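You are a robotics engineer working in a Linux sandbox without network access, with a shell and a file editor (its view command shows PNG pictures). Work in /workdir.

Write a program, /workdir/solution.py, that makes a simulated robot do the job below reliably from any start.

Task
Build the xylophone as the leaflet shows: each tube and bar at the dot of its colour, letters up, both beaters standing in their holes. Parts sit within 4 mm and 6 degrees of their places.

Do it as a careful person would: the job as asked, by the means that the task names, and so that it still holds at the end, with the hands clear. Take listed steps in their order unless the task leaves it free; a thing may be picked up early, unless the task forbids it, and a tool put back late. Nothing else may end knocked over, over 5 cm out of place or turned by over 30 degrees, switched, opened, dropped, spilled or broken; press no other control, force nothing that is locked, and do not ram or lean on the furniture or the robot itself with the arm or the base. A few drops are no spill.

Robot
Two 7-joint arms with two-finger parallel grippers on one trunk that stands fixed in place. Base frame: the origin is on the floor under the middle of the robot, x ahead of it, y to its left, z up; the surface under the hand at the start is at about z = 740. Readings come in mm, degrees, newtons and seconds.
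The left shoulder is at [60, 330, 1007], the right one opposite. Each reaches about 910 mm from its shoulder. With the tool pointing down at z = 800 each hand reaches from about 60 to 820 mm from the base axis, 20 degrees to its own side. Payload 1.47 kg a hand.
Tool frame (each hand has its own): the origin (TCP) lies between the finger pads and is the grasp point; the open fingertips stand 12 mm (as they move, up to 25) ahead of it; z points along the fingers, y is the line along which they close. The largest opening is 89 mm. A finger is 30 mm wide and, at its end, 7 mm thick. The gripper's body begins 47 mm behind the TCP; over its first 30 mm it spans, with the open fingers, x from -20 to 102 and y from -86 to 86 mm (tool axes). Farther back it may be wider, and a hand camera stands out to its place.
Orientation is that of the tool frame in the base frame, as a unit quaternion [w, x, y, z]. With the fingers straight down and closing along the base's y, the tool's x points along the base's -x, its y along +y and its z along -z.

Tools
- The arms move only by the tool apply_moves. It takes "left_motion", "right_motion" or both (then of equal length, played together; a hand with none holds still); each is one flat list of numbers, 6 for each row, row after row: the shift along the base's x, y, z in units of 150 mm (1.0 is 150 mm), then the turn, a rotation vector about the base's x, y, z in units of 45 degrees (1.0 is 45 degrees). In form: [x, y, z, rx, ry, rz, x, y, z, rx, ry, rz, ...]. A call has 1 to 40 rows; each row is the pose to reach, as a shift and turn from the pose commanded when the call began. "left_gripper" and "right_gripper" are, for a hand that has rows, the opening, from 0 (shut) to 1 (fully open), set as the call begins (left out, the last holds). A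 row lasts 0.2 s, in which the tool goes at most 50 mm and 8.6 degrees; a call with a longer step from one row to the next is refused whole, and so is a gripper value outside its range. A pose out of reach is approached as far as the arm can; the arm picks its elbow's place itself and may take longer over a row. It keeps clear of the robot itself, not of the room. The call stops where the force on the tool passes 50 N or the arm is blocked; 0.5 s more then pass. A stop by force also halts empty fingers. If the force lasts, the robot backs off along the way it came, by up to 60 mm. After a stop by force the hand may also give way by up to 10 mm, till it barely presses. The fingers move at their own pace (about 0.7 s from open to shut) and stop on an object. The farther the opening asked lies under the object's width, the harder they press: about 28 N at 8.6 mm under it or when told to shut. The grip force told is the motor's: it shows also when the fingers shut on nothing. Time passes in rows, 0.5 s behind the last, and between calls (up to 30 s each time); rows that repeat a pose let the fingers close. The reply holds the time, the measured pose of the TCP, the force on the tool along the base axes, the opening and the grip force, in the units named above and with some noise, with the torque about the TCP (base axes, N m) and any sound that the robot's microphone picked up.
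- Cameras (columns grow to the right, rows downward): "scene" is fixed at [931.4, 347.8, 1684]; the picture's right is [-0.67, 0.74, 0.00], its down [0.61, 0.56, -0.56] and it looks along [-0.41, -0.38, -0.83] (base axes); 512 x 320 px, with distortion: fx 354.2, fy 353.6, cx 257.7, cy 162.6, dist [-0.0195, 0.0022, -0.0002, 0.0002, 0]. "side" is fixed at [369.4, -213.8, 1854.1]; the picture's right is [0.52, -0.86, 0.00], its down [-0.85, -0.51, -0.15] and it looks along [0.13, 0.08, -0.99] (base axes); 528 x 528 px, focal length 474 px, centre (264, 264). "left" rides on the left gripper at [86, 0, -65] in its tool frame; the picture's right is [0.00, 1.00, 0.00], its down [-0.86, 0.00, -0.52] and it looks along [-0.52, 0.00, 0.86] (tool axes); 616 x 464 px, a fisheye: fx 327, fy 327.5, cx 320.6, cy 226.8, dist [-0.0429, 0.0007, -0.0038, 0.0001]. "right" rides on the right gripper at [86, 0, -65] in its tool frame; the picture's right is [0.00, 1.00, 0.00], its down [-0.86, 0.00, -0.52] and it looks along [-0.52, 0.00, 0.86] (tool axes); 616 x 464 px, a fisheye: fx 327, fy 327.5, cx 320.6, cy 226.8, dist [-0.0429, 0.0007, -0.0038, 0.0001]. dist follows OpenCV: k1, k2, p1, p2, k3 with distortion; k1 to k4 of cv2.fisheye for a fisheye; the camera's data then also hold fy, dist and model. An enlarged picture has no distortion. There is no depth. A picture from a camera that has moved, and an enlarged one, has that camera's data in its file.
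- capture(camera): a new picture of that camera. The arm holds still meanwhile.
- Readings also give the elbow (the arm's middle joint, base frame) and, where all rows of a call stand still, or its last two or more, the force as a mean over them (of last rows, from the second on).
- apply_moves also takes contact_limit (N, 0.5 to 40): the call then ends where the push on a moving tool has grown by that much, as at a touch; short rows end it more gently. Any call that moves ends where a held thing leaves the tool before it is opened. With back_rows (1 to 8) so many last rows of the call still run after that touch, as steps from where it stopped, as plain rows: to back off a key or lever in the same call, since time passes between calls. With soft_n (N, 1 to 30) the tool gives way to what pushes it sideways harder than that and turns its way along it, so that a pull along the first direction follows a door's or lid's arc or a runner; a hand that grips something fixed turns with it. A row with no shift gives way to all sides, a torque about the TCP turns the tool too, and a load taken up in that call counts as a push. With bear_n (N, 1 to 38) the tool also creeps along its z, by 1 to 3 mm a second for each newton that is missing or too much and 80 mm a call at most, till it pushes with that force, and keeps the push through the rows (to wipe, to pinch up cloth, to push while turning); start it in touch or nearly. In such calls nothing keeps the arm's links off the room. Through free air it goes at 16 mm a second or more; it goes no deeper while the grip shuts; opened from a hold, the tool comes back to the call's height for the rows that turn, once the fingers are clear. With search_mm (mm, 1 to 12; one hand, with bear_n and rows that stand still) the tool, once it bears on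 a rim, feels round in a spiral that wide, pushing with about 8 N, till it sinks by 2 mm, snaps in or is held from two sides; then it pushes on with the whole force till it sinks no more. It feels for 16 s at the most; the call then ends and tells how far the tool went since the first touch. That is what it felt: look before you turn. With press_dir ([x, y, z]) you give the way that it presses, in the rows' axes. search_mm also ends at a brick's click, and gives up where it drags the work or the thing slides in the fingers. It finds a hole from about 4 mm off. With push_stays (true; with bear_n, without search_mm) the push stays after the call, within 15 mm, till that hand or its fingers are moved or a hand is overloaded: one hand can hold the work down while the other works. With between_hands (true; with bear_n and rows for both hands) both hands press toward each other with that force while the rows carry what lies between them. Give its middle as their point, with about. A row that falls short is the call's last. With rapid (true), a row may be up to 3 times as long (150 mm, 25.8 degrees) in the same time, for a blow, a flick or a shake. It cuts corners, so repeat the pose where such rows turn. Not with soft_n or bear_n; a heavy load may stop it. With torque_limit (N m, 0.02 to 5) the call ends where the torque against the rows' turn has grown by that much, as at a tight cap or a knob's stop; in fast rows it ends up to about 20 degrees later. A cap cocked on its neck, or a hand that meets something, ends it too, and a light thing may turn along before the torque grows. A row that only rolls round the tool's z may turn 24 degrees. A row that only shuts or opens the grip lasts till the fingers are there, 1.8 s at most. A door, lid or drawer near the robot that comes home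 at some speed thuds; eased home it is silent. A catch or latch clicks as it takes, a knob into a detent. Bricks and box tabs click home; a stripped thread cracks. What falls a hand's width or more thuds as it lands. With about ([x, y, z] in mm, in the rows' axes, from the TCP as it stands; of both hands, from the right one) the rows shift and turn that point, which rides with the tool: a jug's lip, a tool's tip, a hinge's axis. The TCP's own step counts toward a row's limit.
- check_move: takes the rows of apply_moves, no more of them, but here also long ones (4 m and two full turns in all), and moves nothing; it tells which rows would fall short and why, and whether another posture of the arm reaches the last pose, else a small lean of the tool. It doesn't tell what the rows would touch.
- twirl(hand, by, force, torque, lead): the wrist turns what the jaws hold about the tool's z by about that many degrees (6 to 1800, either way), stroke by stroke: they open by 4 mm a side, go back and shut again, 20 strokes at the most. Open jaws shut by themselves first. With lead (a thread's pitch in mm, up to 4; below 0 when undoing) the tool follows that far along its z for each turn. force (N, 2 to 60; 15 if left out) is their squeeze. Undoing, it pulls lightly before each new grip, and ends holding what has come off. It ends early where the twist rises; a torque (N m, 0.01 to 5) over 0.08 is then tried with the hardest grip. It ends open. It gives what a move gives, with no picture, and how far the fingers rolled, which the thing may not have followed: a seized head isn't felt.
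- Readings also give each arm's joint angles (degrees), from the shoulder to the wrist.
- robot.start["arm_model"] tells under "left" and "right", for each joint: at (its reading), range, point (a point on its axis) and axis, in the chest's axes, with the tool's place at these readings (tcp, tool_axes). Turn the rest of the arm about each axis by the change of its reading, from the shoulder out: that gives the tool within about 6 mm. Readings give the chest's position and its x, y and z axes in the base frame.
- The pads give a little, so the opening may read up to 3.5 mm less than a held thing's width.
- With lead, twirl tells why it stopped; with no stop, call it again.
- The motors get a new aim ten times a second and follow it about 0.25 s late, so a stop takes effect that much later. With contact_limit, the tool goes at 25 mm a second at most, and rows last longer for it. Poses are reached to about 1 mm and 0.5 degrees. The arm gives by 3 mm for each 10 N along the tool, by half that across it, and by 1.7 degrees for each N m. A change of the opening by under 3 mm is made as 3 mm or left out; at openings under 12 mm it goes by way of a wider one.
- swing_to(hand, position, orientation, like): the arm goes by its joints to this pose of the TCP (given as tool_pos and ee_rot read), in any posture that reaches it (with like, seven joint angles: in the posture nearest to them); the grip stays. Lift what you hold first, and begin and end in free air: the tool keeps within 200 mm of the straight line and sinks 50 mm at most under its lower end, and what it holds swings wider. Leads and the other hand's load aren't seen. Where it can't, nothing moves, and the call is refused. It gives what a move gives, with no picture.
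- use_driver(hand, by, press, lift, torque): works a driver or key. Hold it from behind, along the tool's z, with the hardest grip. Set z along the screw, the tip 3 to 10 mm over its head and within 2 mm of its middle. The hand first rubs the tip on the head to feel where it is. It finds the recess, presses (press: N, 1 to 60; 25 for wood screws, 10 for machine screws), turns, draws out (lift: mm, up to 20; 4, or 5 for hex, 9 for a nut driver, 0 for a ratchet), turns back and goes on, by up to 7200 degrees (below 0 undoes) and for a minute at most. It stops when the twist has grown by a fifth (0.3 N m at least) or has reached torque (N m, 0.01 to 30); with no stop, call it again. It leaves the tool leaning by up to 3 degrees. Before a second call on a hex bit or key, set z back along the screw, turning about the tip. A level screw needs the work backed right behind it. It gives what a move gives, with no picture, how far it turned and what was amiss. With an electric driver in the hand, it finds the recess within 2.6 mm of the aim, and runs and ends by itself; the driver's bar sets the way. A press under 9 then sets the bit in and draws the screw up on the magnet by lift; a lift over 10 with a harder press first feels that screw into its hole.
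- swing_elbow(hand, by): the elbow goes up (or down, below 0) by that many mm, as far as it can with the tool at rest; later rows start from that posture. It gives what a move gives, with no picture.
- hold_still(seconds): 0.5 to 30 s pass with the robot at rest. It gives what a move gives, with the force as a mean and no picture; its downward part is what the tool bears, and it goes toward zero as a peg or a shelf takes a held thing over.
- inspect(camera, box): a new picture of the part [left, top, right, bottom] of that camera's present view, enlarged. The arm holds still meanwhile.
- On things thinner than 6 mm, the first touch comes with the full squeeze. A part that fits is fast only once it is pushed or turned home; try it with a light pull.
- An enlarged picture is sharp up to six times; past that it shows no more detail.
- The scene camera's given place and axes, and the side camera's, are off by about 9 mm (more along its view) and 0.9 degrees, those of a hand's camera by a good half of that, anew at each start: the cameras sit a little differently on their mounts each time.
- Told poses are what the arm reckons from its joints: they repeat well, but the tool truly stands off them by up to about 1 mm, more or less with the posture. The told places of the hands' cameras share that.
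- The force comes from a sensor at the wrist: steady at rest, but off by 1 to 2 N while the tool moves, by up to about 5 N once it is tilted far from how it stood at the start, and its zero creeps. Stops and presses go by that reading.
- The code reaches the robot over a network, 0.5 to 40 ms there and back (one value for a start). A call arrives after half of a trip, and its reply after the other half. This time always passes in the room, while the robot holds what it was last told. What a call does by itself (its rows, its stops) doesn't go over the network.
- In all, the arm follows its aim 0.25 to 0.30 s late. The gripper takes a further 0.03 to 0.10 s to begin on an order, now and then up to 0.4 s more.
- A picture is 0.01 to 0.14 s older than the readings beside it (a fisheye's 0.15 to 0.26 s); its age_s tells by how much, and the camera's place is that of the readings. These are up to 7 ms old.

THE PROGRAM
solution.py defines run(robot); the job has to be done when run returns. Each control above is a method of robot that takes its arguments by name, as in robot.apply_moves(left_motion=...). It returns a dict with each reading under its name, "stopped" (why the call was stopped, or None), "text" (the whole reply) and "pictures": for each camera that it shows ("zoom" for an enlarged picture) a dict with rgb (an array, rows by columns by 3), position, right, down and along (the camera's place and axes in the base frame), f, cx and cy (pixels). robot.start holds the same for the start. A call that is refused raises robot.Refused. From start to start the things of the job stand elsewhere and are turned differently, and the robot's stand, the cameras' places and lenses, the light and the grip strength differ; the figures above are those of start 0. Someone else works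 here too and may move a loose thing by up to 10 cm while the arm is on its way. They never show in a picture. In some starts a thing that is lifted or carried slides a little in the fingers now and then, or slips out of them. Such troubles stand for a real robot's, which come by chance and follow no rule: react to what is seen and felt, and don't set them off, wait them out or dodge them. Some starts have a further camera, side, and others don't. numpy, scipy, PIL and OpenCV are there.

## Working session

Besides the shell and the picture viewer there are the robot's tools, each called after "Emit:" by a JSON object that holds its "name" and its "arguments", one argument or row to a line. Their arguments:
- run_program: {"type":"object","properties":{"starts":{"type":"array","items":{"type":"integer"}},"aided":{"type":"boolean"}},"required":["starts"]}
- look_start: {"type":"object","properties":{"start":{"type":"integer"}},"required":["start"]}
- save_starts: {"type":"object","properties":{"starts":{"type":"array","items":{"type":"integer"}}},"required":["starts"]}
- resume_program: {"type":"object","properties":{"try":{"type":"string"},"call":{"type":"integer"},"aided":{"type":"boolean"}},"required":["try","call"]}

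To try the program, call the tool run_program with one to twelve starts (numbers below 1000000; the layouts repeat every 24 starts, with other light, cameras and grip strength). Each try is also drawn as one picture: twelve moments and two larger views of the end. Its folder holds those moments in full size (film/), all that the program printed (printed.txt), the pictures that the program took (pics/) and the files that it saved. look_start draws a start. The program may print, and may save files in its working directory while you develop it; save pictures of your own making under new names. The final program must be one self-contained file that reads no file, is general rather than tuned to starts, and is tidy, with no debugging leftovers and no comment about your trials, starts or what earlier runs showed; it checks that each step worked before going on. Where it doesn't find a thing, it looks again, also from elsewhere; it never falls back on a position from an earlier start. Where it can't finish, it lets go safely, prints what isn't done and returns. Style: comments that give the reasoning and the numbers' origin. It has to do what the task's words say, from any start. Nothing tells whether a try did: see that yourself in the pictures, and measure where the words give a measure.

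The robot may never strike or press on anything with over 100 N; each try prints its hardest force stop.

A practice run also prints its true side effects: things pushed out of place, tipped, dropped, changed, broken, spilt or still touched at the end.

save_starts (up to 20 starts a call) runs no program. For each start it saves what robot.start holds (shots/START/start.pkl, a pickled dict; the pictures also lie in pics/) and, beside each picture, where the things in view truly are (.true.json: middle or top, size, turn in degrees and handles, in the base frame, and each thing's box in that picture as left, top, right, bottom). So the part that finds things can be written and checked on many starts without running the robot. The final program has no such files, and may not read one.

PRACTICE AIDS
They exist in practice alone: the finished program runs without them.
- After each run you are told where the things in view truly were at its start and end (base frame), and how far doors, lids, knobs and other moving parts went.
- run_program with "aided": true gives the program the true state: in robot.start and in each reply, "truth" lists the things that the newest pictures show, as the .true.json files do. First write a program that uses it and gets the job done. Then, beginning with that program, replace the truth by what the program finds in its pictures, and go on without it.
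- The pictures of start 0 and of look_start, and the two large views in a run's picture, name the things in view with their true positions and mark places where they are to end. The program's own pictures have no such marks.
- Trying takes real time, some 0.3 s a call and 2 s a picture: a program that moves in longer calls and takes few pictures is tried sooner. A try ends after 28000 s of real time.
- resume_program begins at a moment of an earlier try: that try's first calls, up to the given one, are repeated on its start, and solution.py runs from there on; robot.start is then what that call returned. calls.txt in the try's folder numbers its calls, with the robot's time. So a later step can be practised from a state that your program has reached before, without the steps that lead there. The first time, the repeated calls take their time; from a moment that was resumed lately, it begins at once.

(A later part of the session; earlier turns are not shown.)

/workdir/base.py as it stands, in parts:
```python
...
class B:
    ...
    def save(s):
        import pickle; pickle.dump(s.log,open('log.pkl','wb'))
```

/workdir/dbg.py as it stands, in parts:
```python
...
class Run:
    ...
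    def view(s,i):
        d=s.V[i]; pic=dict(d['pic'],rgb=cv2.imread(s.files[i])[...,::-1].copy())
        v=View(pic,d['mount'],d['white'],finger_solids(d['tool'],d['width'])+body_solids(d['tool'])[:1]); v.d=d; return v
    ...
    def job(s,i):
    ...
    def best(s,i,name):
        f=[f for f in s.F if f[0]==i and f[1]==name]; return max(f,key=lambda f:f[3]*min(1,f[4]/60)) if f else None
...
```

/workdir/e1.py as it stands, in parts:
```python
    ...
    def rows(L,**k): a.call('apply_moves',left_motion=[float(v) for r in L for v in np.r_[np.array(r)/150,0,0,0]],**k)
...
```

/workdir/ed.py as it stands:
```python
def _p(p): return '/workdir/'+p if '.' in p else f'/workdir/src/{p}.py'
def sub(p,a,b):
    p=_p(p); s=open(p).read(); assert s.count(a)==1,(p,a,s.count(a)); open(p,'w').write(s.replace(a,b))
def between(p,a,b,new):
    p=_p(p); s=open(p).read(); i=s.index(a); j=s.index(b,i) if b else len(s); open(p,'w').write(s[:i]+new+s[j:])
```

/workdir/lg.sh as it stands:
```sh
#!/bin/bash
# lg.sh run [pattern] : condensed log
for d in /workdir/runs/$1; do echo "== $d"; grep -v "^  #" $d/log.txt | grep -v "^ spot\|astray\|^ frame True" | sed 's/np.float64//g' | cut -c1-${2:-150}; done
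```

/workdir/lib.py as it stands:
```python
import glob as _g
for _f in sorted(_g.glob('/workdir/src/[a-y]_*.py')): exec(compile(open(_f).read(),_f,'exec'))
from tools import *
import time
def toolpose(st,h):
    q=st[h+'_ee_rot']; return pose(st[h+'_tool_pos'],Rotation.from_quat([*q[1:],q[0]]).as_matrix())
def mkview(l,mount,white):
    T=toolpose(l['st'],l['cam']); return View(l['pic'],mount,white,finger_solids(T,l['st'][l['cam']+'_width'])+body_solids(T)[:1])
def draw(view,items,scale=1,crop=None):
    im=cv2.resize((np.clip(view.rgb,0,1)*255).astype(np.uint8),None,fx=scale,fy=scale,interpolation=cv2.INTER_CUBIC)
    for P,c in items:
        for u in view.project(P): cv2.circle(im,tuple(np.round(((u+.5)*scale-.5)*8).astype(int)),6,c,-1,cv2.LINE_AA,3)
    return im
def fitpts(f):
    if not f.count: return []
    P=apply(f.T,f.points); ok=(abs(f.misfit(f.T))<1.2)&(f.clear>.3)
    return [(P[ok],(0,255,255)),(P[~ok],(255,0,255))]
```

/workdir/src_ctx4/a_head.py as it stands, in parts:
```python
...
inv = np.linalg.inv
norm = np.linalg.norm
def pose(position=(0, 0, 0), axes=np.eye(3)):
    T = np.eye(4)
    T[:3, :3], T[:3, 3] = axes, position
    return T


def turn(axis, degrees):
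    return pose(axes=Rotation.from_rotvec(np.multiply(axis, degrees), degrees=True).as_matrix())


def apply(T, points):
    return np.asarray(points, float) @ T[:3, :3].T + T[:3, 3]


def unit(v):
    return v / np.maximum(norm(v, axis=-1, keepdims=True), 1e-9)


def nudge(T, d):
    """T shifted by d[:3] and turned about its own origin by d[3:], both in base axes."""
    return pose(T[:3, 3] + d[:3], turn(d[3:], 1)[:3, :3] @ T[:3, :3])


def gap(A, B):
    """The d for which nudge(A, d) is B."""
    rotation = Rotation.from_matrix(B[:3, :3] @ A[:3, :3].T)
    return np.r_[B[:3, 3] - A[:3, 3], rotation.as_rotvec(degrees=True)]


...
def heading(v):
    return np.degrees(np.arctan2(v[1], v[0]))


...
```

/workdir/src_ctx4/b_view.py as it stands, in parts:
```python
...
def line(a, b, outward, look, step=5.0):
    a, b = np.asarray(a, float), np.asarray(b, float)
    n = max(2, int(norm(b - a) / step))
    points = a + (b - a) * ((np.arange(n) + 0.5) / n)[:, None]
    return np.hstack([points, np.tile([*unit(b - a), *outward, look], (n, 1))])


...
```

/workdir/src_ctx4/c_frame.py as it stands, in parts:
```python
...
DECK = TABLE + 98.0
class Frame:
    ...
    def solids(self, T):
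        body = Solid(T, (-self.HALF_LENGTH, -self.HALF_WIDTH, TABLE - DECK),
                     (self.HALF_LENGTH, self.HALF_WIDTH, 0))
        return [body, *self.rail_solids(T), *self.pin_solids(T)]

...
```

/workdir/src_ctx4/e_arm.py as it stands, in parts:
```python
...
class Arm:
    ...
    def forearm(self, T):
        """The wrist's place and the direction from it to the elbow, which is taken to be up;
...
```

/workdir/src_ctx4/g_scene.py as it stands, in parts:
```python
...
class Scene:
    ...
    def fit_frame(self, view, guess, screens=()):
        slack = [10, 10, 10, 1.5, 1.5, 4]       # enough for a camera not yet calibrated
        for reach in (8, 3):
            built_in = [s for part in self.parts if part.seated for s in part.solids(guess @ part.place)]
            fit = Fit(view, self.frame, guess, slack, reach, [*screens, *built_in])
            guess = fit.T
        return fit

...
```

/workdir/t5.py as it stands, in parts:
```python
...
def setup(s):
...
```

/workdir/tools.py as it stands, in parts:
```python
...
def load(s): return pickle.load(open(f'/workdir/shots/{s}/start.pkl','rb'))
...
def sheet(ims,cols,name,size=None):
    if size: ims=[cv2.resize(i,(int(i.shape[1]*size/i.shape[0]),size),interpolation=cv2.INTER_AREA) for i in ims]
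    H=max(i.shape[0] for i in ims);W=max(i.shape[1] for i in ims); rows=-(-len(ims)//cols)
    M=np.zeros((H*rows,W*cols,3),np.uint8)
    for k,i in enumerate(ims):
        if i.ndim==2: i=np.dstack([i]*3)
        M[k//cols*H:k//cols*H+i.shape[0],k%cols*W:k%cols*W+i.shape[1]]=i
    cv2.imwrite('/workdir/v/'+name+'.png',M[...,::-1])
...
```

```bash
cd /workdir && for d in runs/01[0-6]_*; do [ -f $d/log.txt ] && grep -q CAL $d/log.txt && echo $d $(grep CAL $d/log.txt | cut -d' ' -f3- | sed 's/frame//;s/ 838//'); done
```

```text
runs/010_start1 [-0.6, 1.24, -0.5, -0.38, 0.16, 1.0] [607.3, 10.2,.7] 16.3 [-0.09, 2.17, -6.65, -0.27, 0.37, 0.17] [608.3, 9.6, 837.2] 16.9
runs/010_start12 [1.34, -5.08, -9.86, 0.18, 0.03, -0.8] [645.4, -81.1, 837.5] -168.3 [1.27, -4.67, -1.88, -0.11, -0.52, -0.12] [645.4, -81.4, 835.8] -168.7
runs/010_start4 [-4.15, 6.25, 1.13, 0.38, 0.15, 0.68] [557.4, 24.1,.0] -163.7 [-8.1, 1.57, -8.13, -0.04, 0.22, 0.92] [556.8, 25.7,.8] -164.0
runs/010_start8 [6.03, 2.08, -4.78, 0.56, 0.25, -0.78] [473.7, -2.8, 840.1] -84.2 [6.43, 1.87, 1.05, -0.31, -0.44, -0.34] [474.8, -3.8, 836.9] -84.3
runs/012_start1 [-0.17 1.83 0.23 -0.3 0.08 0.02] [607.4 10.1] 17.2 [0.68 1.91 -7.99 -0.28 0.22 0.02] [608.1 9.8] 17.0
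runs/012_start8 [5.94 1.79 -2.64 0.6 0.2 -0.91] [473.6 -2.1] -84.1 [6.06 2.72 -0.75 -0.3 -0.38 0.41] [474.3 -3.2] -85.2
runs/014_start2 [-0.32 2.37 6.69 0.34 0.19 -0.18] [654.2 -22.6] 15.6 [-1.57 -4.01 -7.79 -0.02 0.05 0.39] [654.3 -22.8] 16.0
runs/014_start5 [3.27 10.88 4.51 -0.04 -0.84 -0.53] [600.1 -9.5] 1.9 [0.44 4.89 -7.04 0.34 -0.78 -0.02] [599.4 -8.4] 1.4
runs/014_start6 [5.72 -5.36 -4.96 -0.75 -0.28 -0.2] [673.3 -22.1] -68.0 [-0.11 2.62 -9.95 0.3 0.01 -0.11] [673.2 -22.7] -68.1
runs/014_start7 [-1.54 3.47 -12.88 -0.38 0.27 -0.44] [612.5 -38.1] 162.3 [-2.16 6.1 -0.73 0 0.19 -0.02] [611.6 -38.8] 161.7
runs/016_start24 [7.72 -1.42 -0.49 0.02 0.75 0.56] [597.6 -96.9] 172.0 [-0.45 1.42 -0.69 -0.06 0.11 0.28] [598.4 -97.5] 172.1
runs/016_start25 [1.47 -0.49 -9.29 0.28 0.58 1.88] [606.6 10.4] 15.4 [0.07 3.28 1.49 0.07 0.21 -1.01] [606.8 10.7] 17.9
runs/016_start30 [-1.42 -0.62 5.83 0.06 -0.28 1.27] [676.1 -23.9] -70.0 [-1.56 5.74 6.31 -0.54 -0.12 -0.02] [673.4 -22.4] -68.1
runs/016_start34 [4.08 -4.27 2.87 -0.05 0.14 0] [653.5 -34.5] -92.4 [-5.1 -4.8 3.93 0.24 0.34 0.79] [652.7 -34.6] -92.0
runs/016_start35 [5.6 1.6 0.54 0.18 0.35 0.7] [658.4 48.8] 14.5 [-0.22 5.74 -1.35 -0.44 -0.07 -0.35] [658.4 48.5] 15.4
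runs/016_start39 [2.06 5.88 -3.48 0.13 0.4 0.31] [640.8 -58] 153.9 [1.58 7.09 3.4 0.19 0.74 0.77] [638.8 -56.5] 153.7
runs/016_start45 [-7.17 -6.23 -0.61 0.27 -0.01 -0.13] [571.1 -18.8] 75.6 [-2.66 0.04 -9.19 -0.36 0.35 -0.01] [570.2 -19.2] 75.5
runs/016_start47 [-1.13 -2.75 -2.04 -0.05 0.37 0.82] [671.2 -28.1] 179.4 [-2.27 0.74 3.94 -0.86 0.23 -1.3] [670.9 -29.2] -178.2
```

```bash
cd /workdir && export OMP_NUM_THREADS=1 && cat > t15.py <<'E'
from dbg import *
import pickle
out={}
for d in sorted(glob.glob('runs/01[46]_*')):
    name=os.path.basename(d); r=Run(name); J=r.job(12); F=r.V[12]['frame']; rows=[]
    for i,v in enumerate(r.V):
        if v['pic'].get('model')!='fisheye' or i>60: continue
        J=r.job(i); view=r.view(i); g=F if i<12 else v['frame']
        scr=[] if i<12 else [s for p in J.parts if p.T is not None for s in p.solids(p.T)]
        if v['grip']:
            k=[p for p in J.parts if not p.seated][0]; scr+=k.solids(v['tool']@v['grip'][0])
        f=J.fit_frame(view,g,scr)
        if f.support>.85 and f.count>120: rows.append((i,v['side'],view.told,inv(view.T)@f.T,f.count,f.support,bool(v['grip'])))
    out[name]=rows; print(name,len(rows),[x[0] for x in rows if x[0]<14],flush=True)
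pickle.dump(out,open('cal2.pkl','wb'))
E
python3 t15.py
```

```text
014_start2 44 [1, 2, 3, 4, 7, 8, 9, 10, 11, 12, 13]
014_start5 40 [5, 6, 7, 8, 9, 10, 11, 12, 13]
014_start6 47 [0, 1, 2, 3, 4, 5, 6, 7, 8, 9, 10, 11, 13]
014_start7 44 [0, 1, 4, 5, 6, 7, 8, 9, 10, 11, 12, 13]
016_start24 41 [5, 6, 7, 8, 9, 10, 11, 13]
016_start25 42 [0, 1, 2, 3, 4, 6, 7, 8, 9, 10, 11, 12, 13]
016_start30 45 [1, 2, 3, 4, 8, 10, 11, 13]
016_start34 49 [0, 1, 2, 3, 4, 5, 7, 8, 9, 10, 11, 13]
016_start35 43 [1, 2, 3, 4, 5, 6, 7, 9, 10, 11, 12, 13]
016_start39 40 [0, 2, 3, 4, 5, 6, 8, 9, 10, 11, 13]
016_start45 39 [5, 6, 7, 8, 9, 10, 11, 12, 13]
016_start47 39 [0, 1, 2, 3, 4, 5, 6, 7, 8, 9, 10, 11, 13]
```

```bash
cd /workdir && export OMP_NUM_THREADS=1 && cat > t16.py <<'E'
from dbg import *
import pickle
D=pickle.load(open('cal2.pkl','rb'))
def cal(rows,sig=(1,1,1.5,.3,.3,.15),prior=(5,5,6,.4,.4,.4)):
    T0=rows[0][2]@rows[0][3]
    def fp(x): return pose((x[6],x[7],DECK))@turn(Z,x[8])
    def errs(x): return np.array([gap(fp(x),r[2]@nudge(np.eye(4),x[:6])@r[3]) for r in rows])
    x=least_squares(lambda x:np.r_[(errs(x)/sig).ravel(),x[:6]/prior],np.r_[np.zeros(6),T0[:2,3],heading(T0[:3,0])]).x
    return x,errs(x)
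np.set_printoptions(precision=2,suppress=True,linewidth=150)
if __name__=='__main__':
  for name,rows in D.items():
    r=Run(name); print(name)
    for side,ids in (('right',range(1,5)),('left',range(8,12))):
        c=[]
        for i in ids:
            f=[f for f in r.F if f[0]==i and f[1]=='frame'][-1]; v=r.view(i); c.append((i,side,v.told,inv(v.T)@f[2],f[4],f[3],False))
        x,e=cal(c); allr=c+[q for q in rows if q[1]==side and q[0] not in ids]
        x2,e2=cal(allr)
        print(' ',side[0],'sup',[round(q[5],2) for q in c],'old',r.V[12 if side=='left' else 5]['mount'][3:],'new',x[3:6],round(x[8],1),'all',x2[3:6],round(x2[8],1),'rms',e2.std(0))
E
python3 t16.py
```

```text
014_start2
  r sup [0.96, 0.94, 0.96, 0.96] old [ 0.34  0.19 -0.18] new [ 0.29  0.13 -0.26] 15.7 all [ 0.2   0.06 -0.46] 15.9 rms [0.31 0.29 0.4  0.19 0.14 0.05]
  l sup [0.92, 0.95, 0.97, 0.4] old [0. 0. 0.] new [ 46.06 -19.88  19.09] 40.5 all [ 0.09 -0.62 -0.23] 22.3 rms [10.39  2.85  1.6   0.53  0.56 31.29]
014_start5
  r sup [0.52, 0.36, 0.93, 0.48] old [-0.04 -0.84 -0.53] new [ 59.57 -14.57  15.27] -152.2 all [-10.65  11.16  -8.61] -319.9 rms [36.33 13.45 26.41  7.01 11.88 66.23]Traceback (most recent call last):
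  File "/workdir/t16.py", line 17, in <module>
    f=[f for f in r.F if f[0]==i and f[1]=='frame'][-1]; v=r.view(i); c.append((i,side,v.told,inv(v.T)@f[2],f[4],f[3],False))
      ~~~~~~~~~~~~~~~~~~~~~~~~~~~~~~~~~~~~~~~~~~~~~^^^^
IndexError: list index out of range
```

```bash
cd /workdir && export OMP_NUM_THREADS=1 && python3 - <<'E'
from ed import *
between('t16.py',"    for side,ids in","        x,e=cal(c)","""    L=open(r.dir+'/log.txt').read().split('\\n'); cur=0; ends=[]
    for l in L:
        if ' VIEW ' in l: cur=int(l.split()[-1])
        if l.startswith('CAL'): ends.append(cur)
    for side,end in zip(('right','left'),ends):
        c=[]; ids=range(end-3,end+1)
        for i in ids:
            f=r.best(i,'frame'); v=r.view(i); c.append((i,side,v.told,inv(v.T)@f[2],f[4],f[3],False))
""")
sub('t16.py',"r.V[12 if side=='left' else 5]","end,r.V[end+1]")
E
python3 t16.py
```

```text
014_start2
  r sup [0.96, 0.94, 0.97, 0.96] old 4 [ 0.34  0.19 -0.18] new [ 0.29  0.13 -0.26] 15.7 all [ 0.2   0.06 -0.46] 15.9 rms [0.31 0.29 0.4  0.19 0.14 0.05]
  l sup [0.95, 0.92, 0.95, 0.96] old 15 [-0.02  0.05  0.39] new [0.07 0.11 0.1 ] 16.3 all [-0.14  0.14  0.23] 16.2 rms [0.22 0.36 0.54 0.24 0.18 0.05]
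014_start5
  r sup [0.95, 0.95, 0.93, 0.97] old 4 [-0.04 -0.84 -0.53] new [-0.09 -0.59 -0.05] 1.4 all [-0.24 -0.7  -0.13] 1.6 rms [0.31 0.36 0.45 0.14 0.16 0.08]
  l sup [0.96, 0.92, 0.95, 0.97] old 10 [ 0.34 -0.78 -0.02] new [ 0.27 -0.73  0.03] 1.3 all [ 0.07 -0.83 -0.17] 1.5 rms [0.38 0.34 0.89 0.19 0.15 0.08]
014_start6
  r sup [0.95, 0.95, 0.92, 0.92] old 4 [-0.75 -0.28 -0.2 ] new [-0.5   0.07  0.12] -68.4 all [-0.44  0.05  0.29] -68.6 rms [0.51 0.66 0.92 0.27 0.32 0.06]
  l sup [0.96, 0.91, 0.96, 0.94] old 10 [ 0.3   0.01 -0.11] new [0.26 0.02 0.02] -68.2 all [ 0.21 -0.08  0.52] -68.7 rms [0.5  0.44 0.83 0.16 0.19 0.1 ]
014_start7
  r sup [0.95, 0.94, 0.98, 0.99] old 4 [-0.38  0.27 -0.44] new [-0.31  0.25 -0.03] 161.9 all [-0.46  0.24 -0.15] 162.0 rms [0.33 0.3  0.79 0.15 0.17 0.04]
  l sup [0.97, 0.96, 0.96, 0.96] old 10 [-0.    0.19 -0.02] new [-0.15  0.13 -0.12] 161.8 all [-0.28  0.04 -0.28] 161.9 rms [0.38 0.35 0.91 0.19 0.14 0.08]
016_start24
  r sup [0.94, 0.92, 0.96, 0.97] old 4 [0.02 0.75 0.56] new [-0.09  0.7   0.23] 172.3 all [-0.19  0.74  0.23] 172.3 rms [0.38 0.22 0.69 0.28 0.15 0.05]
  l sup [0.97, 0.95, 0.97, 0.95] old 10 [-0.06  0.11  0.28] new [-0.03  0.03  0.05] 172.3 all [-0.4  -0.18  0.18] 172.2 rms [0.44 0.42 0.92 0.4  0.18 0.06]
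016_start25
  r sup [0.95, 0.93, 0.96, 0.96] old 4 [0.28 0.58 1.88] new [0.14 0.09 0.08] 17.1 all [0.03 0.11 0.19] 17.0 rms [0.46 0.47 0.45 0.11 0.11 0.08]
  l sup [0.96, 0.91, 0.94, 0.98] old 10 [ 0.07  0.21 -1.01] new [ 0.04 -0.03 -0.13] 17.0 all [-0.27 -0.03 -0.08] 16.9 rms [0.25 0.43 0.87 0.29 0.2  0.16]
016_start30
  r sup [0.96, 0.96, 0.96, 0.91] old 4 [ 0.06 -0.28  1.27] new [-0.09 -0.17  0.16] -68.9 all [-0.09 -0.17  0.16] -68.9 rms [0.41 0.66 0.47 0.06 0.12 0.1 ]
  l sup [0.95, 0.96, 0.96, 0.92] old 10 [-0.54 -0.12 -0.02] new [-0.5  -0.02  0.14] -68.3 all [-0.53  0.07  0.61] -68.7 rms [0.33 0.42 0.65 0.12 0.23 0.08]
016_start34
  r sup [0.96, 0.96, 0.96, 0.95] old 4 [-0.05  0.14  0.  ] new [ 0.07  0.36 -0.18] -92.2 all [-0.16  0.29 -0.38] -91.9 rms [0.38 0.39 0.56 0.1  0.32 0.08]
  l sup [0.91, 0.92, 0.93, 0.91] old 10 [0.24 0.34 0.79] new [ 0.21 -0.08  0.37] -91.6 all [0.1  0.22 0.82] -92.0 rms [0.35 0.33 0.51 0.09 0.5  0.07]
016_start35
  r sup [0.97, 0.95, 0.95, 0.97] old 4 [0.18 0.35 0.7 ] new [0.13 0.21 0.15] 15.1 all [0.02 0.16 0.27] 15.0 rms [0.28 0.27 0.66 0.12 0.13 0.04]
  l sup [0.96, 0.93, 0.95, 0.98] old 10 [-0.44 -0.07 -0.35] new [-0.38 -0.11  0.07] 15.0 all [-0.63 -0.09  0.17] 14.9 rms [0.35 0.27 0.63 0.18 0.12 0.05]
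016_start39
  r sup [0.96, 0.93, 0.97, 0.99] old 4 [0.13 0.4  0.31] new [ 0.19  0.3  -0.08] 154.3 all [ 0.22  0.28 -0.28] 154.5 rms [0.42 0.47 0.74 0.2  0.18 0.04]
  l sup [0.96, 0.94, 0.97, 0.96] old 10 [0.19 0.74 0.77] new [ 0.36  0.65 -0.04] 154.5 all [ 0.34  0.49 -0.18] 154.7 rms [0.3  0.36 0.78 0.2  0.16 0.06]
016_start45
  r sup [0.96, 0.92, 0.94, 0.98] old 4 [ 0.27 -0.01 -0.13] new [ 0.23 -0.06  0.02] 75.5 all [ 0.17 -0.12 -0.02] 75.5 rms [0.18 0.35 0.46 0.1  0.22 0.05]
  l sup [0.95, 0.92, 0.94, 0.96] old 10 [-0.36  0.35 -0.01] new [-0.39  0.2  -0.08] 75.6 all [-0.52  0.19  0.09] 75.4 rms [0.39 0.89 0.71 0.14 0.37 0.11]
016_start47
  r sup [0.95, 0.92, 0.96, 0.98] old 4 [-0.05  0.37  0.82] new [-0.11  0.27  0.22] -179.9 all [-0.02  0.27 -0.02] -179.7 rms [0.23 0.38 0.89 0.25 0.2  0.06]
  l sup [0.97, 0.95, 0.97, 0.95] old 10 [-0.86  0.23 -1.3 ] new [-0.28  0.21  0.02] -179.5 all [-0.33  0.33  0.15] -179.7 rms [0.46 0.37 0.91 0.22 0.18 0.08]
```

```bash
cd /workdir && export OMP_NUM_THREADS=1 && cat kin.py | head -40; cat > t17.py <<'E'
from t5 import *
import re,glob
J=setup(0); st=load(0); rows=[]
def fk(side,q):
    m=st['arm_model'][side]; T=np.eye(4); pts=[]
    for a,p,ax,x in zip(m['at'],m['point'],m['axis'],q):
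        pts.append(apply(T,p)); T=T@pose(p)@turn(np.array(ax),x-a)@pose(-np.array(p))
    C=pose(st['chest position'],np.transpose(st['chest axes']))
    return C@T@pose(m['tcp'],np.transpose(m['tool_axes'])),apply(C,pts)
for f in sorted(glob.glob('runs/01[456]_*/log.txt')):
    for l in open(f):
        m=re.match(r'  #(\d+) ([lr]) (\w+) n(\d+).* q \[(.*?)\]',l)
        if m:
            side='left' if m[2]=='l' else 'right'; q=np.array(eval(m[5]),float); q+=.5*np.sign(q); T,P=fk(side,q); arm=getattr(J,side)
            w,back,down,aside=arm.forearm(T); out=unit(P[5]-P[1]); e=P[3]-P[1]; e=unit(e-out*(e@out)); up=unit(Z-out*out[2]); sw=np.degrees(np.arctan2(np.cross(up,e)@out,up@e))
            rows.append((arm.sign,m[3]=='swing',down,aside,q[5],q[4],sw,norm(w-arm.shoulder),norm(P[5]-P[1]),'short' in l))
R=np.array(rows,float); np.save('R.npy',R); print(len(R),'flipped',(R[:,4]<0).sum())
for sg in (1,-1):
    for sw in (0,1):
        r=R[(R[:,0]==sg)&(R[:,1]==sw)]; print(sg,sw,len(r),'swivel pct',np.percentile(r[:,6],[1,10,50,90,99]).round())
im=np.full((500,1000,3),30,np.uint8)
for k,sg in enumerate((1,-1)):
    cv2.line(im,(250+500*k,0),(250+500*k,500),(90,90,90)); cv2.line(im,(0,150),(1000,150),(90,90,90))
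    for r in R[R[:,0]==sg]:
        c=(255,0,0) if r[4]<0 else (255,255,0) if r[4]<25 else (0,160,0)
        cv2.circle(im,(int(250+500*k+r[3]*3),int(150+r[2]*3.5)),2,c,-1)
sheet([im],1,'a')
E
python3 t17.py
```

```text
import numpy as np, cv2
from scipy.spatial.transform import Rotation as Rot
def rot(axis,deg):
    a=np.asarray(axis,float); return Rot.from_rotvec(a/np.linalg.norm(a)*deg,degrees=True).as_matrix()
X,Y,Z=np.eye(3)
def q2R(q): return Rot.from_quat([q[1],q[2],q[3],q[0]]).as_matrix()
def R2q(R):
    x,y,z,w=Rot.from_matrix(R).as_quat(); return [w,x,y,z]
def tool(az,tilt,lean=0):
    # camera side (tool x) toward azimuth az, fingers tilted toward az by tilt
    return rot(Z,az)@rot(X,lean)@rot(Y,-tilt)@np.diag([1.,-1,-1])
class Kin:
    def __init__(s,m,chest):
        s.q0=np.array(m['at']); s.lo,s.hi=np.array(m['range']).T
        s.pt=np.array(m['point'])+chest; s.ax=np.array(m['axis']); s.ax/=np.linalg.norm(s.ax,axis=1)[:,None]
        s.tcp=np.array(m['tcp'])+chest; s.R0=np.array(m['tool_axes']).T
    def fk(s,q):
        q=np.atleast_2d(q); n=len(q); R=np.tile(np.eye(3),(n,1,1)); t=np.zeros((n,3)); P=[];A=[]
        for j in range(7):
            P.append(R@s.pt[j]+t); A.append(R@s.ax[j])
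            Rj=Rot.from_rotvec(np.radians(q[:,j]-s.q0[j])[:,None]*s.ax[j]).as_matrix()
            t=t+np.einsum('nij,nj->ni',R,s.pt[j]-Rj@s.pt[j]); R=R@Rj
        return R@s.tcp+t,R@s.R0,np.stack(P,1),np.stack(A,1)
    def ik(s,p,R,q,pref=None,it=80):
        p=np.atleast_2d(p); R=np.reshape(R,(-1,3,3)); n=len(p); q=np.broadcast_to(q,(n,7)).astype(float).copy()
        for k in range(it):
            pp,RR,P,A=s.fk(q)
            e=np.hstack([(p-pp)/300,Rot.from_matrix(R@RR.transpose(0,2,1)).as_rotvec()])
            J=np.concatenate([np.cross(A,pp[:,None]-P)/300,A],2).transpose(0,2,1)
            Ji=J.transpose(0,2,1)@np.linalg.inv(J@J.transpose(0,2,1)+2e-3*np.eye(6))
            dq=np.einsum('nij,nj->ni',Ji,e)
            if pref is not None and k<it-15:
                g=np.radians(pref-q)*np.array([1,.2,1,.2,1,.2,0.05])*0.2
                dq+=g-np.einsum('nij,nj->ni',Ji@J,g)
            dq=np.degrees(dq); dq*=np.minimum(1,15/np.maximum(1e-9,np.abs(dq).max(1)))[:,None]
            q=np.clip(q+dq,s.lo+2,s.hi-2)
        return q,np.linalg.norm(e,axis=1)*300
5644 flipped 75
1 0 2923 swivel pct [-37. -19.  -3.  10.  30.]
1 1 408 swivel pct [-35. -19.  -0.  10.  32.]
-1 0 1961 swivel pct [-44. -13.   5.  19.  46.]
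-1 1 352 swivel pct [-46. -32.  -0.  24.  45.]
```

View /workdir/v/a.png

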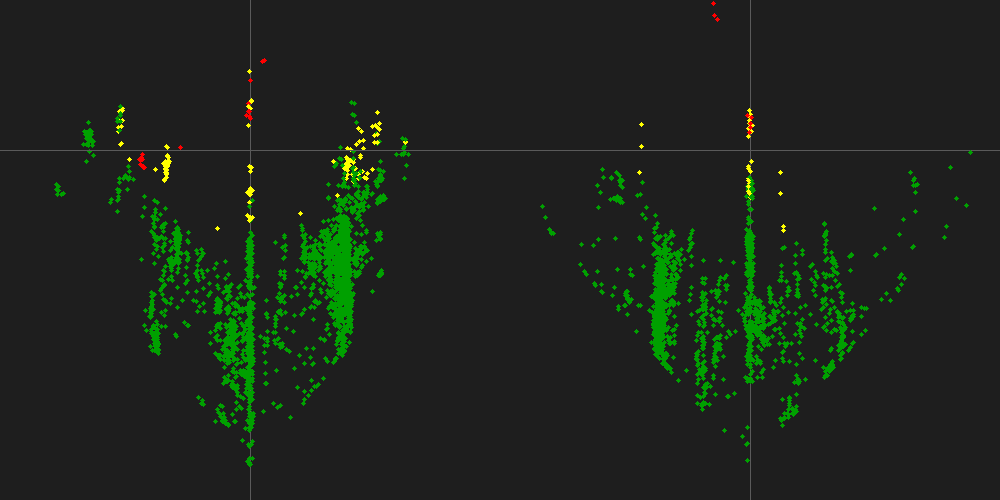

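```bash
cd /workdir && ./lg.sh 016_start45 120 | awk '/INSTALL yellow tube/{f=1} /INSTALL green tube/{f=0} f' | head -150 | awk '{printf "%s |", $0; if(NR%3==0)print ""}' | head -50
```

```text
INSTALL yellow tube call 96 cpu 22 | close v22 1.0 [635 245 813]  | PICK 2.8 l az45 tilt23 lean-0 open 49 direct |
SETBACK #104 the left arm was stopped: stopped in row 4 (left hand): the held thing left the tool | SPOT v23 yellow tube 0.74 [671 253 801]  | close v24 0.88 [672 253 802]  |
 close v25 0.39 False  | SPOT v26 yellow tube 0.62 [666 252 820]  | close v27 0.5 False  |
 SPOT v26 yellow tube 0.55 [691 248 758]  | SPOT v28 yellow tube 0.64 [669 252 807]  | close v29 0.57 False  |
 SPOT v28 yellow tube 0.46 [659 249 759]  | SPOT v30 yellow tube 0.51 [672 266 775]  | SPOT v31 yellow tube 0.77 [685 258 777]  |
 close v32 0.49 False  | SPOT v31 yellow tube 0.5 [620 242 799]  | SPOT v33 yellow tube 0.61 [693 233 759]  |
 close v34 0.44 False  | SPOT v33 yellow tube 0.45 [631 245 760]  | SPOT v35 yellow tube 0.62 [546 -241 880]  |
 close v36 0.62 [479 -305 868]  | SPOT v35 yellow tube 0.53 [482 -219 791]  | SPOT v37 yellow tube 0.8 [670 274 756]  |
 close v38 0.41 False  | SPOT v37 yellow tube 0.63 [690 276 781]  | close v39 0.48 False  |
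 SPOT v40 yellow tube 0.8 [482 -309 790]  | close v41 0.57 False  | SPOT v40 yellow tube 0.77 [485 -397 791]  |
 close v42 0.56 False  | SPOT v43 yellow tube 0.74 [475 -301 842]  | close v44 0.67 [461 -251 830]  |
 SPOT v43 yellow tube 0.62 [475 -319 850]  | close v45 0.68 [462 -323 829]  | SPOT v46 yellow tube 0.69 [489 -411 796]  |
 close v47 0.57 False  | SPOT v46 yellow tube 0.61 [476 -413 779]  | close v48 0.53 False  |
 SPOT v49 yellow tube 0.77 [474 -337 834]  | close v50 0.71 [462 -400 824]  | SPOT v49 yellow tube 0.7 [474 -273 834]  |
 close v51 0.7 [462 -257 826]  |SETBACK #208 it wasn't found | SPOT v52 yellow tube 0.8 [470 -337 834]  |
 close v53 0.76 [461 -333 821]  | close v54 0.19 False  | SPOT v55 yellow tube 0.74 [467 -339 833]  |
 close v56 0.75 [461 -327 819]  | close v57 0.15 False  | SPOT v58 yellow tube 0.74 [467 -322 838]  |
 close v59 0.74 [460 -323 824]  | close v60 0.48 False  | SPOT v61 yellow tube 0.68 [467 -322 847]  |
 close v62 0.68 [460 -325 830]  | SPOT v61 yellow tube 0.68 [467 -385 839]  | close v63 0.68 [461 -399 828]  |
 SPOT v64 yellow tube 0.81 [474 -337 834]  | close v65 0.76 [462 -333 820]  | close v66 0.18 False  |
 SPOT v67 yellow tube 0.74 [467 -335 834]  | close v68 0.74 [461 -334 816]  | close v69 0.29 False  |
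 SPOT v70 yellow tube 0.78 [467 -334 836]  | close v71 0.76 [462 -333 819]  | close v72 0.24 False  |
 SPOT v73 yellow tube 0.73 [467 -333 839]  | close v74 0.73 [461 -331 827]  | close v75 0.22 False  |
 SPOT v76 yellow tube 0.69 [467 -401 842]  | close v77 0.75 [460 -334 827]  | close v78 0.19 False  |
SETBACK #300 it couldn't be seen clearly | SPOT v79 yellow tube 0.75 [467 -334 839]  | close v80 0.74 [461 -332 823]  |
 close v81 0.48 False  | SPOT v82 yellow tube 0.78 [467 -334 835]  | close v83 0.79 [460 -332 822]  |
 close v84 0.55 False  | SPOT v85 yellow tube 0.7 [467 -401 841]  | close v86 0.71 [460 -334 825]  |
 SPOT v85 yellow tube 0.68 [467 -339 835]  | close v87 0.66 [461 -322 819]  | SPOT v88 yellow tube 0.69 [465 -318 769]  |
 close v89 0.57 False  | SPOT v88 yellow tube 0.65 [475 -345 843]  | close v90 0.79 [463 -325 818]  |
 close v91 0.45 False  | SPOT v92 yellow tube 0.8 [467 -332 833]  | close v93 0.77 [461 -333 818]  |
 close v94 0.35 False  | SPOT v95 yellow tube 0.73 [467 -333 847]  | close v96 0.65 [461 -399 833]  |
 SPOT v95 yellow tube 0.62 [467 -340 834]  | close v97 0.69 [460 -327 820]  | SPOT v98 yellow tube 0.66 [466 -317 767]  |
 close v99 0.6 False  | SPOT v98 yellow tube 0.67 [475 -344 839]  | close v100 0.68 [462 -327 820]  |
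 SPOT v101 yellow tube 0.62 [472 -307 796]  | close v102 0.62 [462 -317 794]  | SPOT v101 yellow tube 0.56 [476 -296 867]  |
 SPOT v103 yellow tube 0.71 [485 -411 796]  | close v104 0.71 [465 -403 812]  | SPOT v103 yellow tube 0.74 [485 -256 795]  |
 close v105 0.61 [463 -249 789]  | SPOT v106 yellow tube 0.75 [485 -397 791]  | close v107 0.63 [465 -269 794]  |
 SPOT v106 yellow tube 0.68 [529 -298 851]  | close v108 0.75 [473 -319 834]  | close v109 0.28 False  |
 SPOT v110 yellow tube 0.73 [469 -320 838]  | close v111 0.75 [461 -323 823]  | close v112 0.27 False  |
 SPOT v113 yellow tube 0.72 [467 -320 835]  | close v114 0.72 [461 -323 822]  | close v115 0.27 False  |
 SPOT v116 yellow tube 0.73 [467 -321 838]  | close v117 0.68 [460 -322 821]  | SPOT v116 yellow tube 0.73 [467 -317 829]  |
 close v118 0.77 [461 -328 818]  | close v119 0.24 False  |SETBACK #439 it couldn't be seen clearly |
INSTALL yellow tube call 748 cpu 972 | SPOT v196 yellow tube 0.72 [467 -331 842]  | close v197 0.69 [460 -330 831]  |
 SPOT v196 yellow tube 0.71 [467 -337 831]  | close v198 0.72 [461 -325 817]  | SPOT v199 yellow tube 0.62 [471 -343 789]  |
 close v200 0.71 [462 -339 791]  | SPOT v199 yellow tube 0.65 [469 -318 768]  | close v201 0.66 [462 -336 768]  |
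 SPOT v202 yellow tube 0.75 [475 -300 841]  | close v203 0.68 [462 -250 829]  | SPOT v202 yellow tube 0.61 [475 -321 845]  |
 close v204 0.7 [462 -324 830]  | SPOT v205 yellow tube 0.78 [526 -337 847]  | close v206 0.71 [473 -332 830]  |
 SPOT v205 yellow tube 0.73 [488 -411 796]  | close v207 0.56 False  | SPOT v208 yellow tube 0.8 [483 -309 790]  |
 close v209 0.61 [465 -388 798]  | SPOT v208 yellow tube 0.78 [485 -397 790]  | close v210 0.56 False  |
 SPOT v211 yellow tube 0.51 [713 -31 901]  | SPOT v212 yellow tube 0.65 [675 260 804]  | close v213 0.66 [677 254 793]  |
 SPOT v212 yellow tube 0.54 [671 244 819]  | SPOT v214 yellow tube 0.81 [686 262 775]  | close v215 0.53 False  |
```

View /workdir/runs/016_start45/film.png

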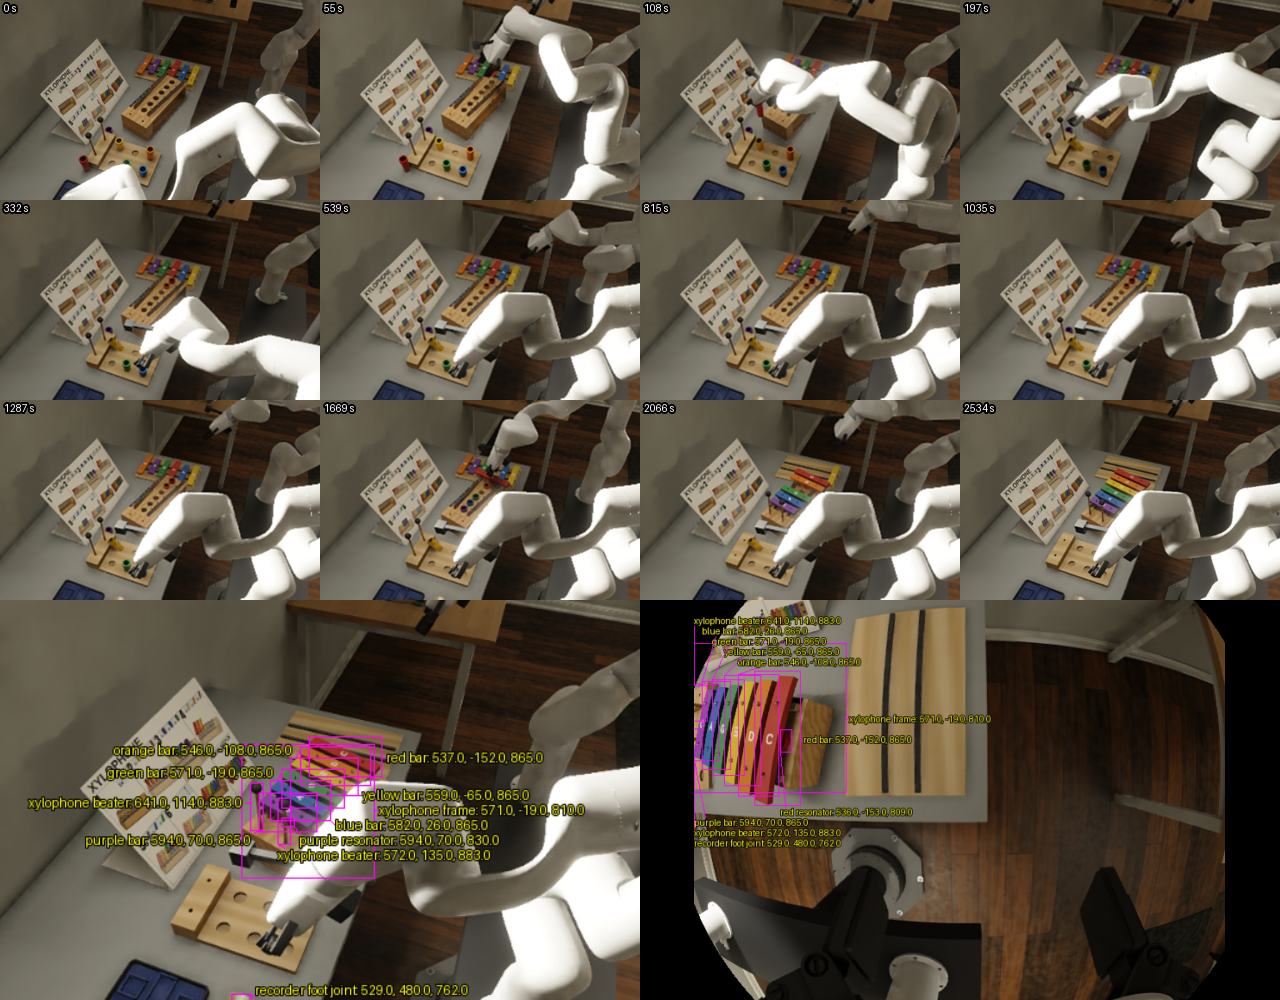

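```bash
cd /workdir && export OMP_NUM_THREADS=1 && sed -n '40,60p' dbg.py; python3 dbg.py 016_start45 23:yellow_tube 24:yellow_tube 25:yellow_tube 27:yellow_tube 29:yellow_tube 32:yellow_tube 53:yellow_tube 213:yellow_tube
```

```text
        if not name: ims.append(label(draw(v,[]),a)); continue
        b=r.best(i,name)
        if b is None: print("no fit",a); continue
        f=Fit(v,BY[name],b[2],[.01]*6,1,r.screens(i,name)); ims.append(label(crop(v,f),f'{a} {f.support:.2f}'))
    sheet(ims,4 if max(i.shape[1] for i in ims)<500 else 3,'a')
```

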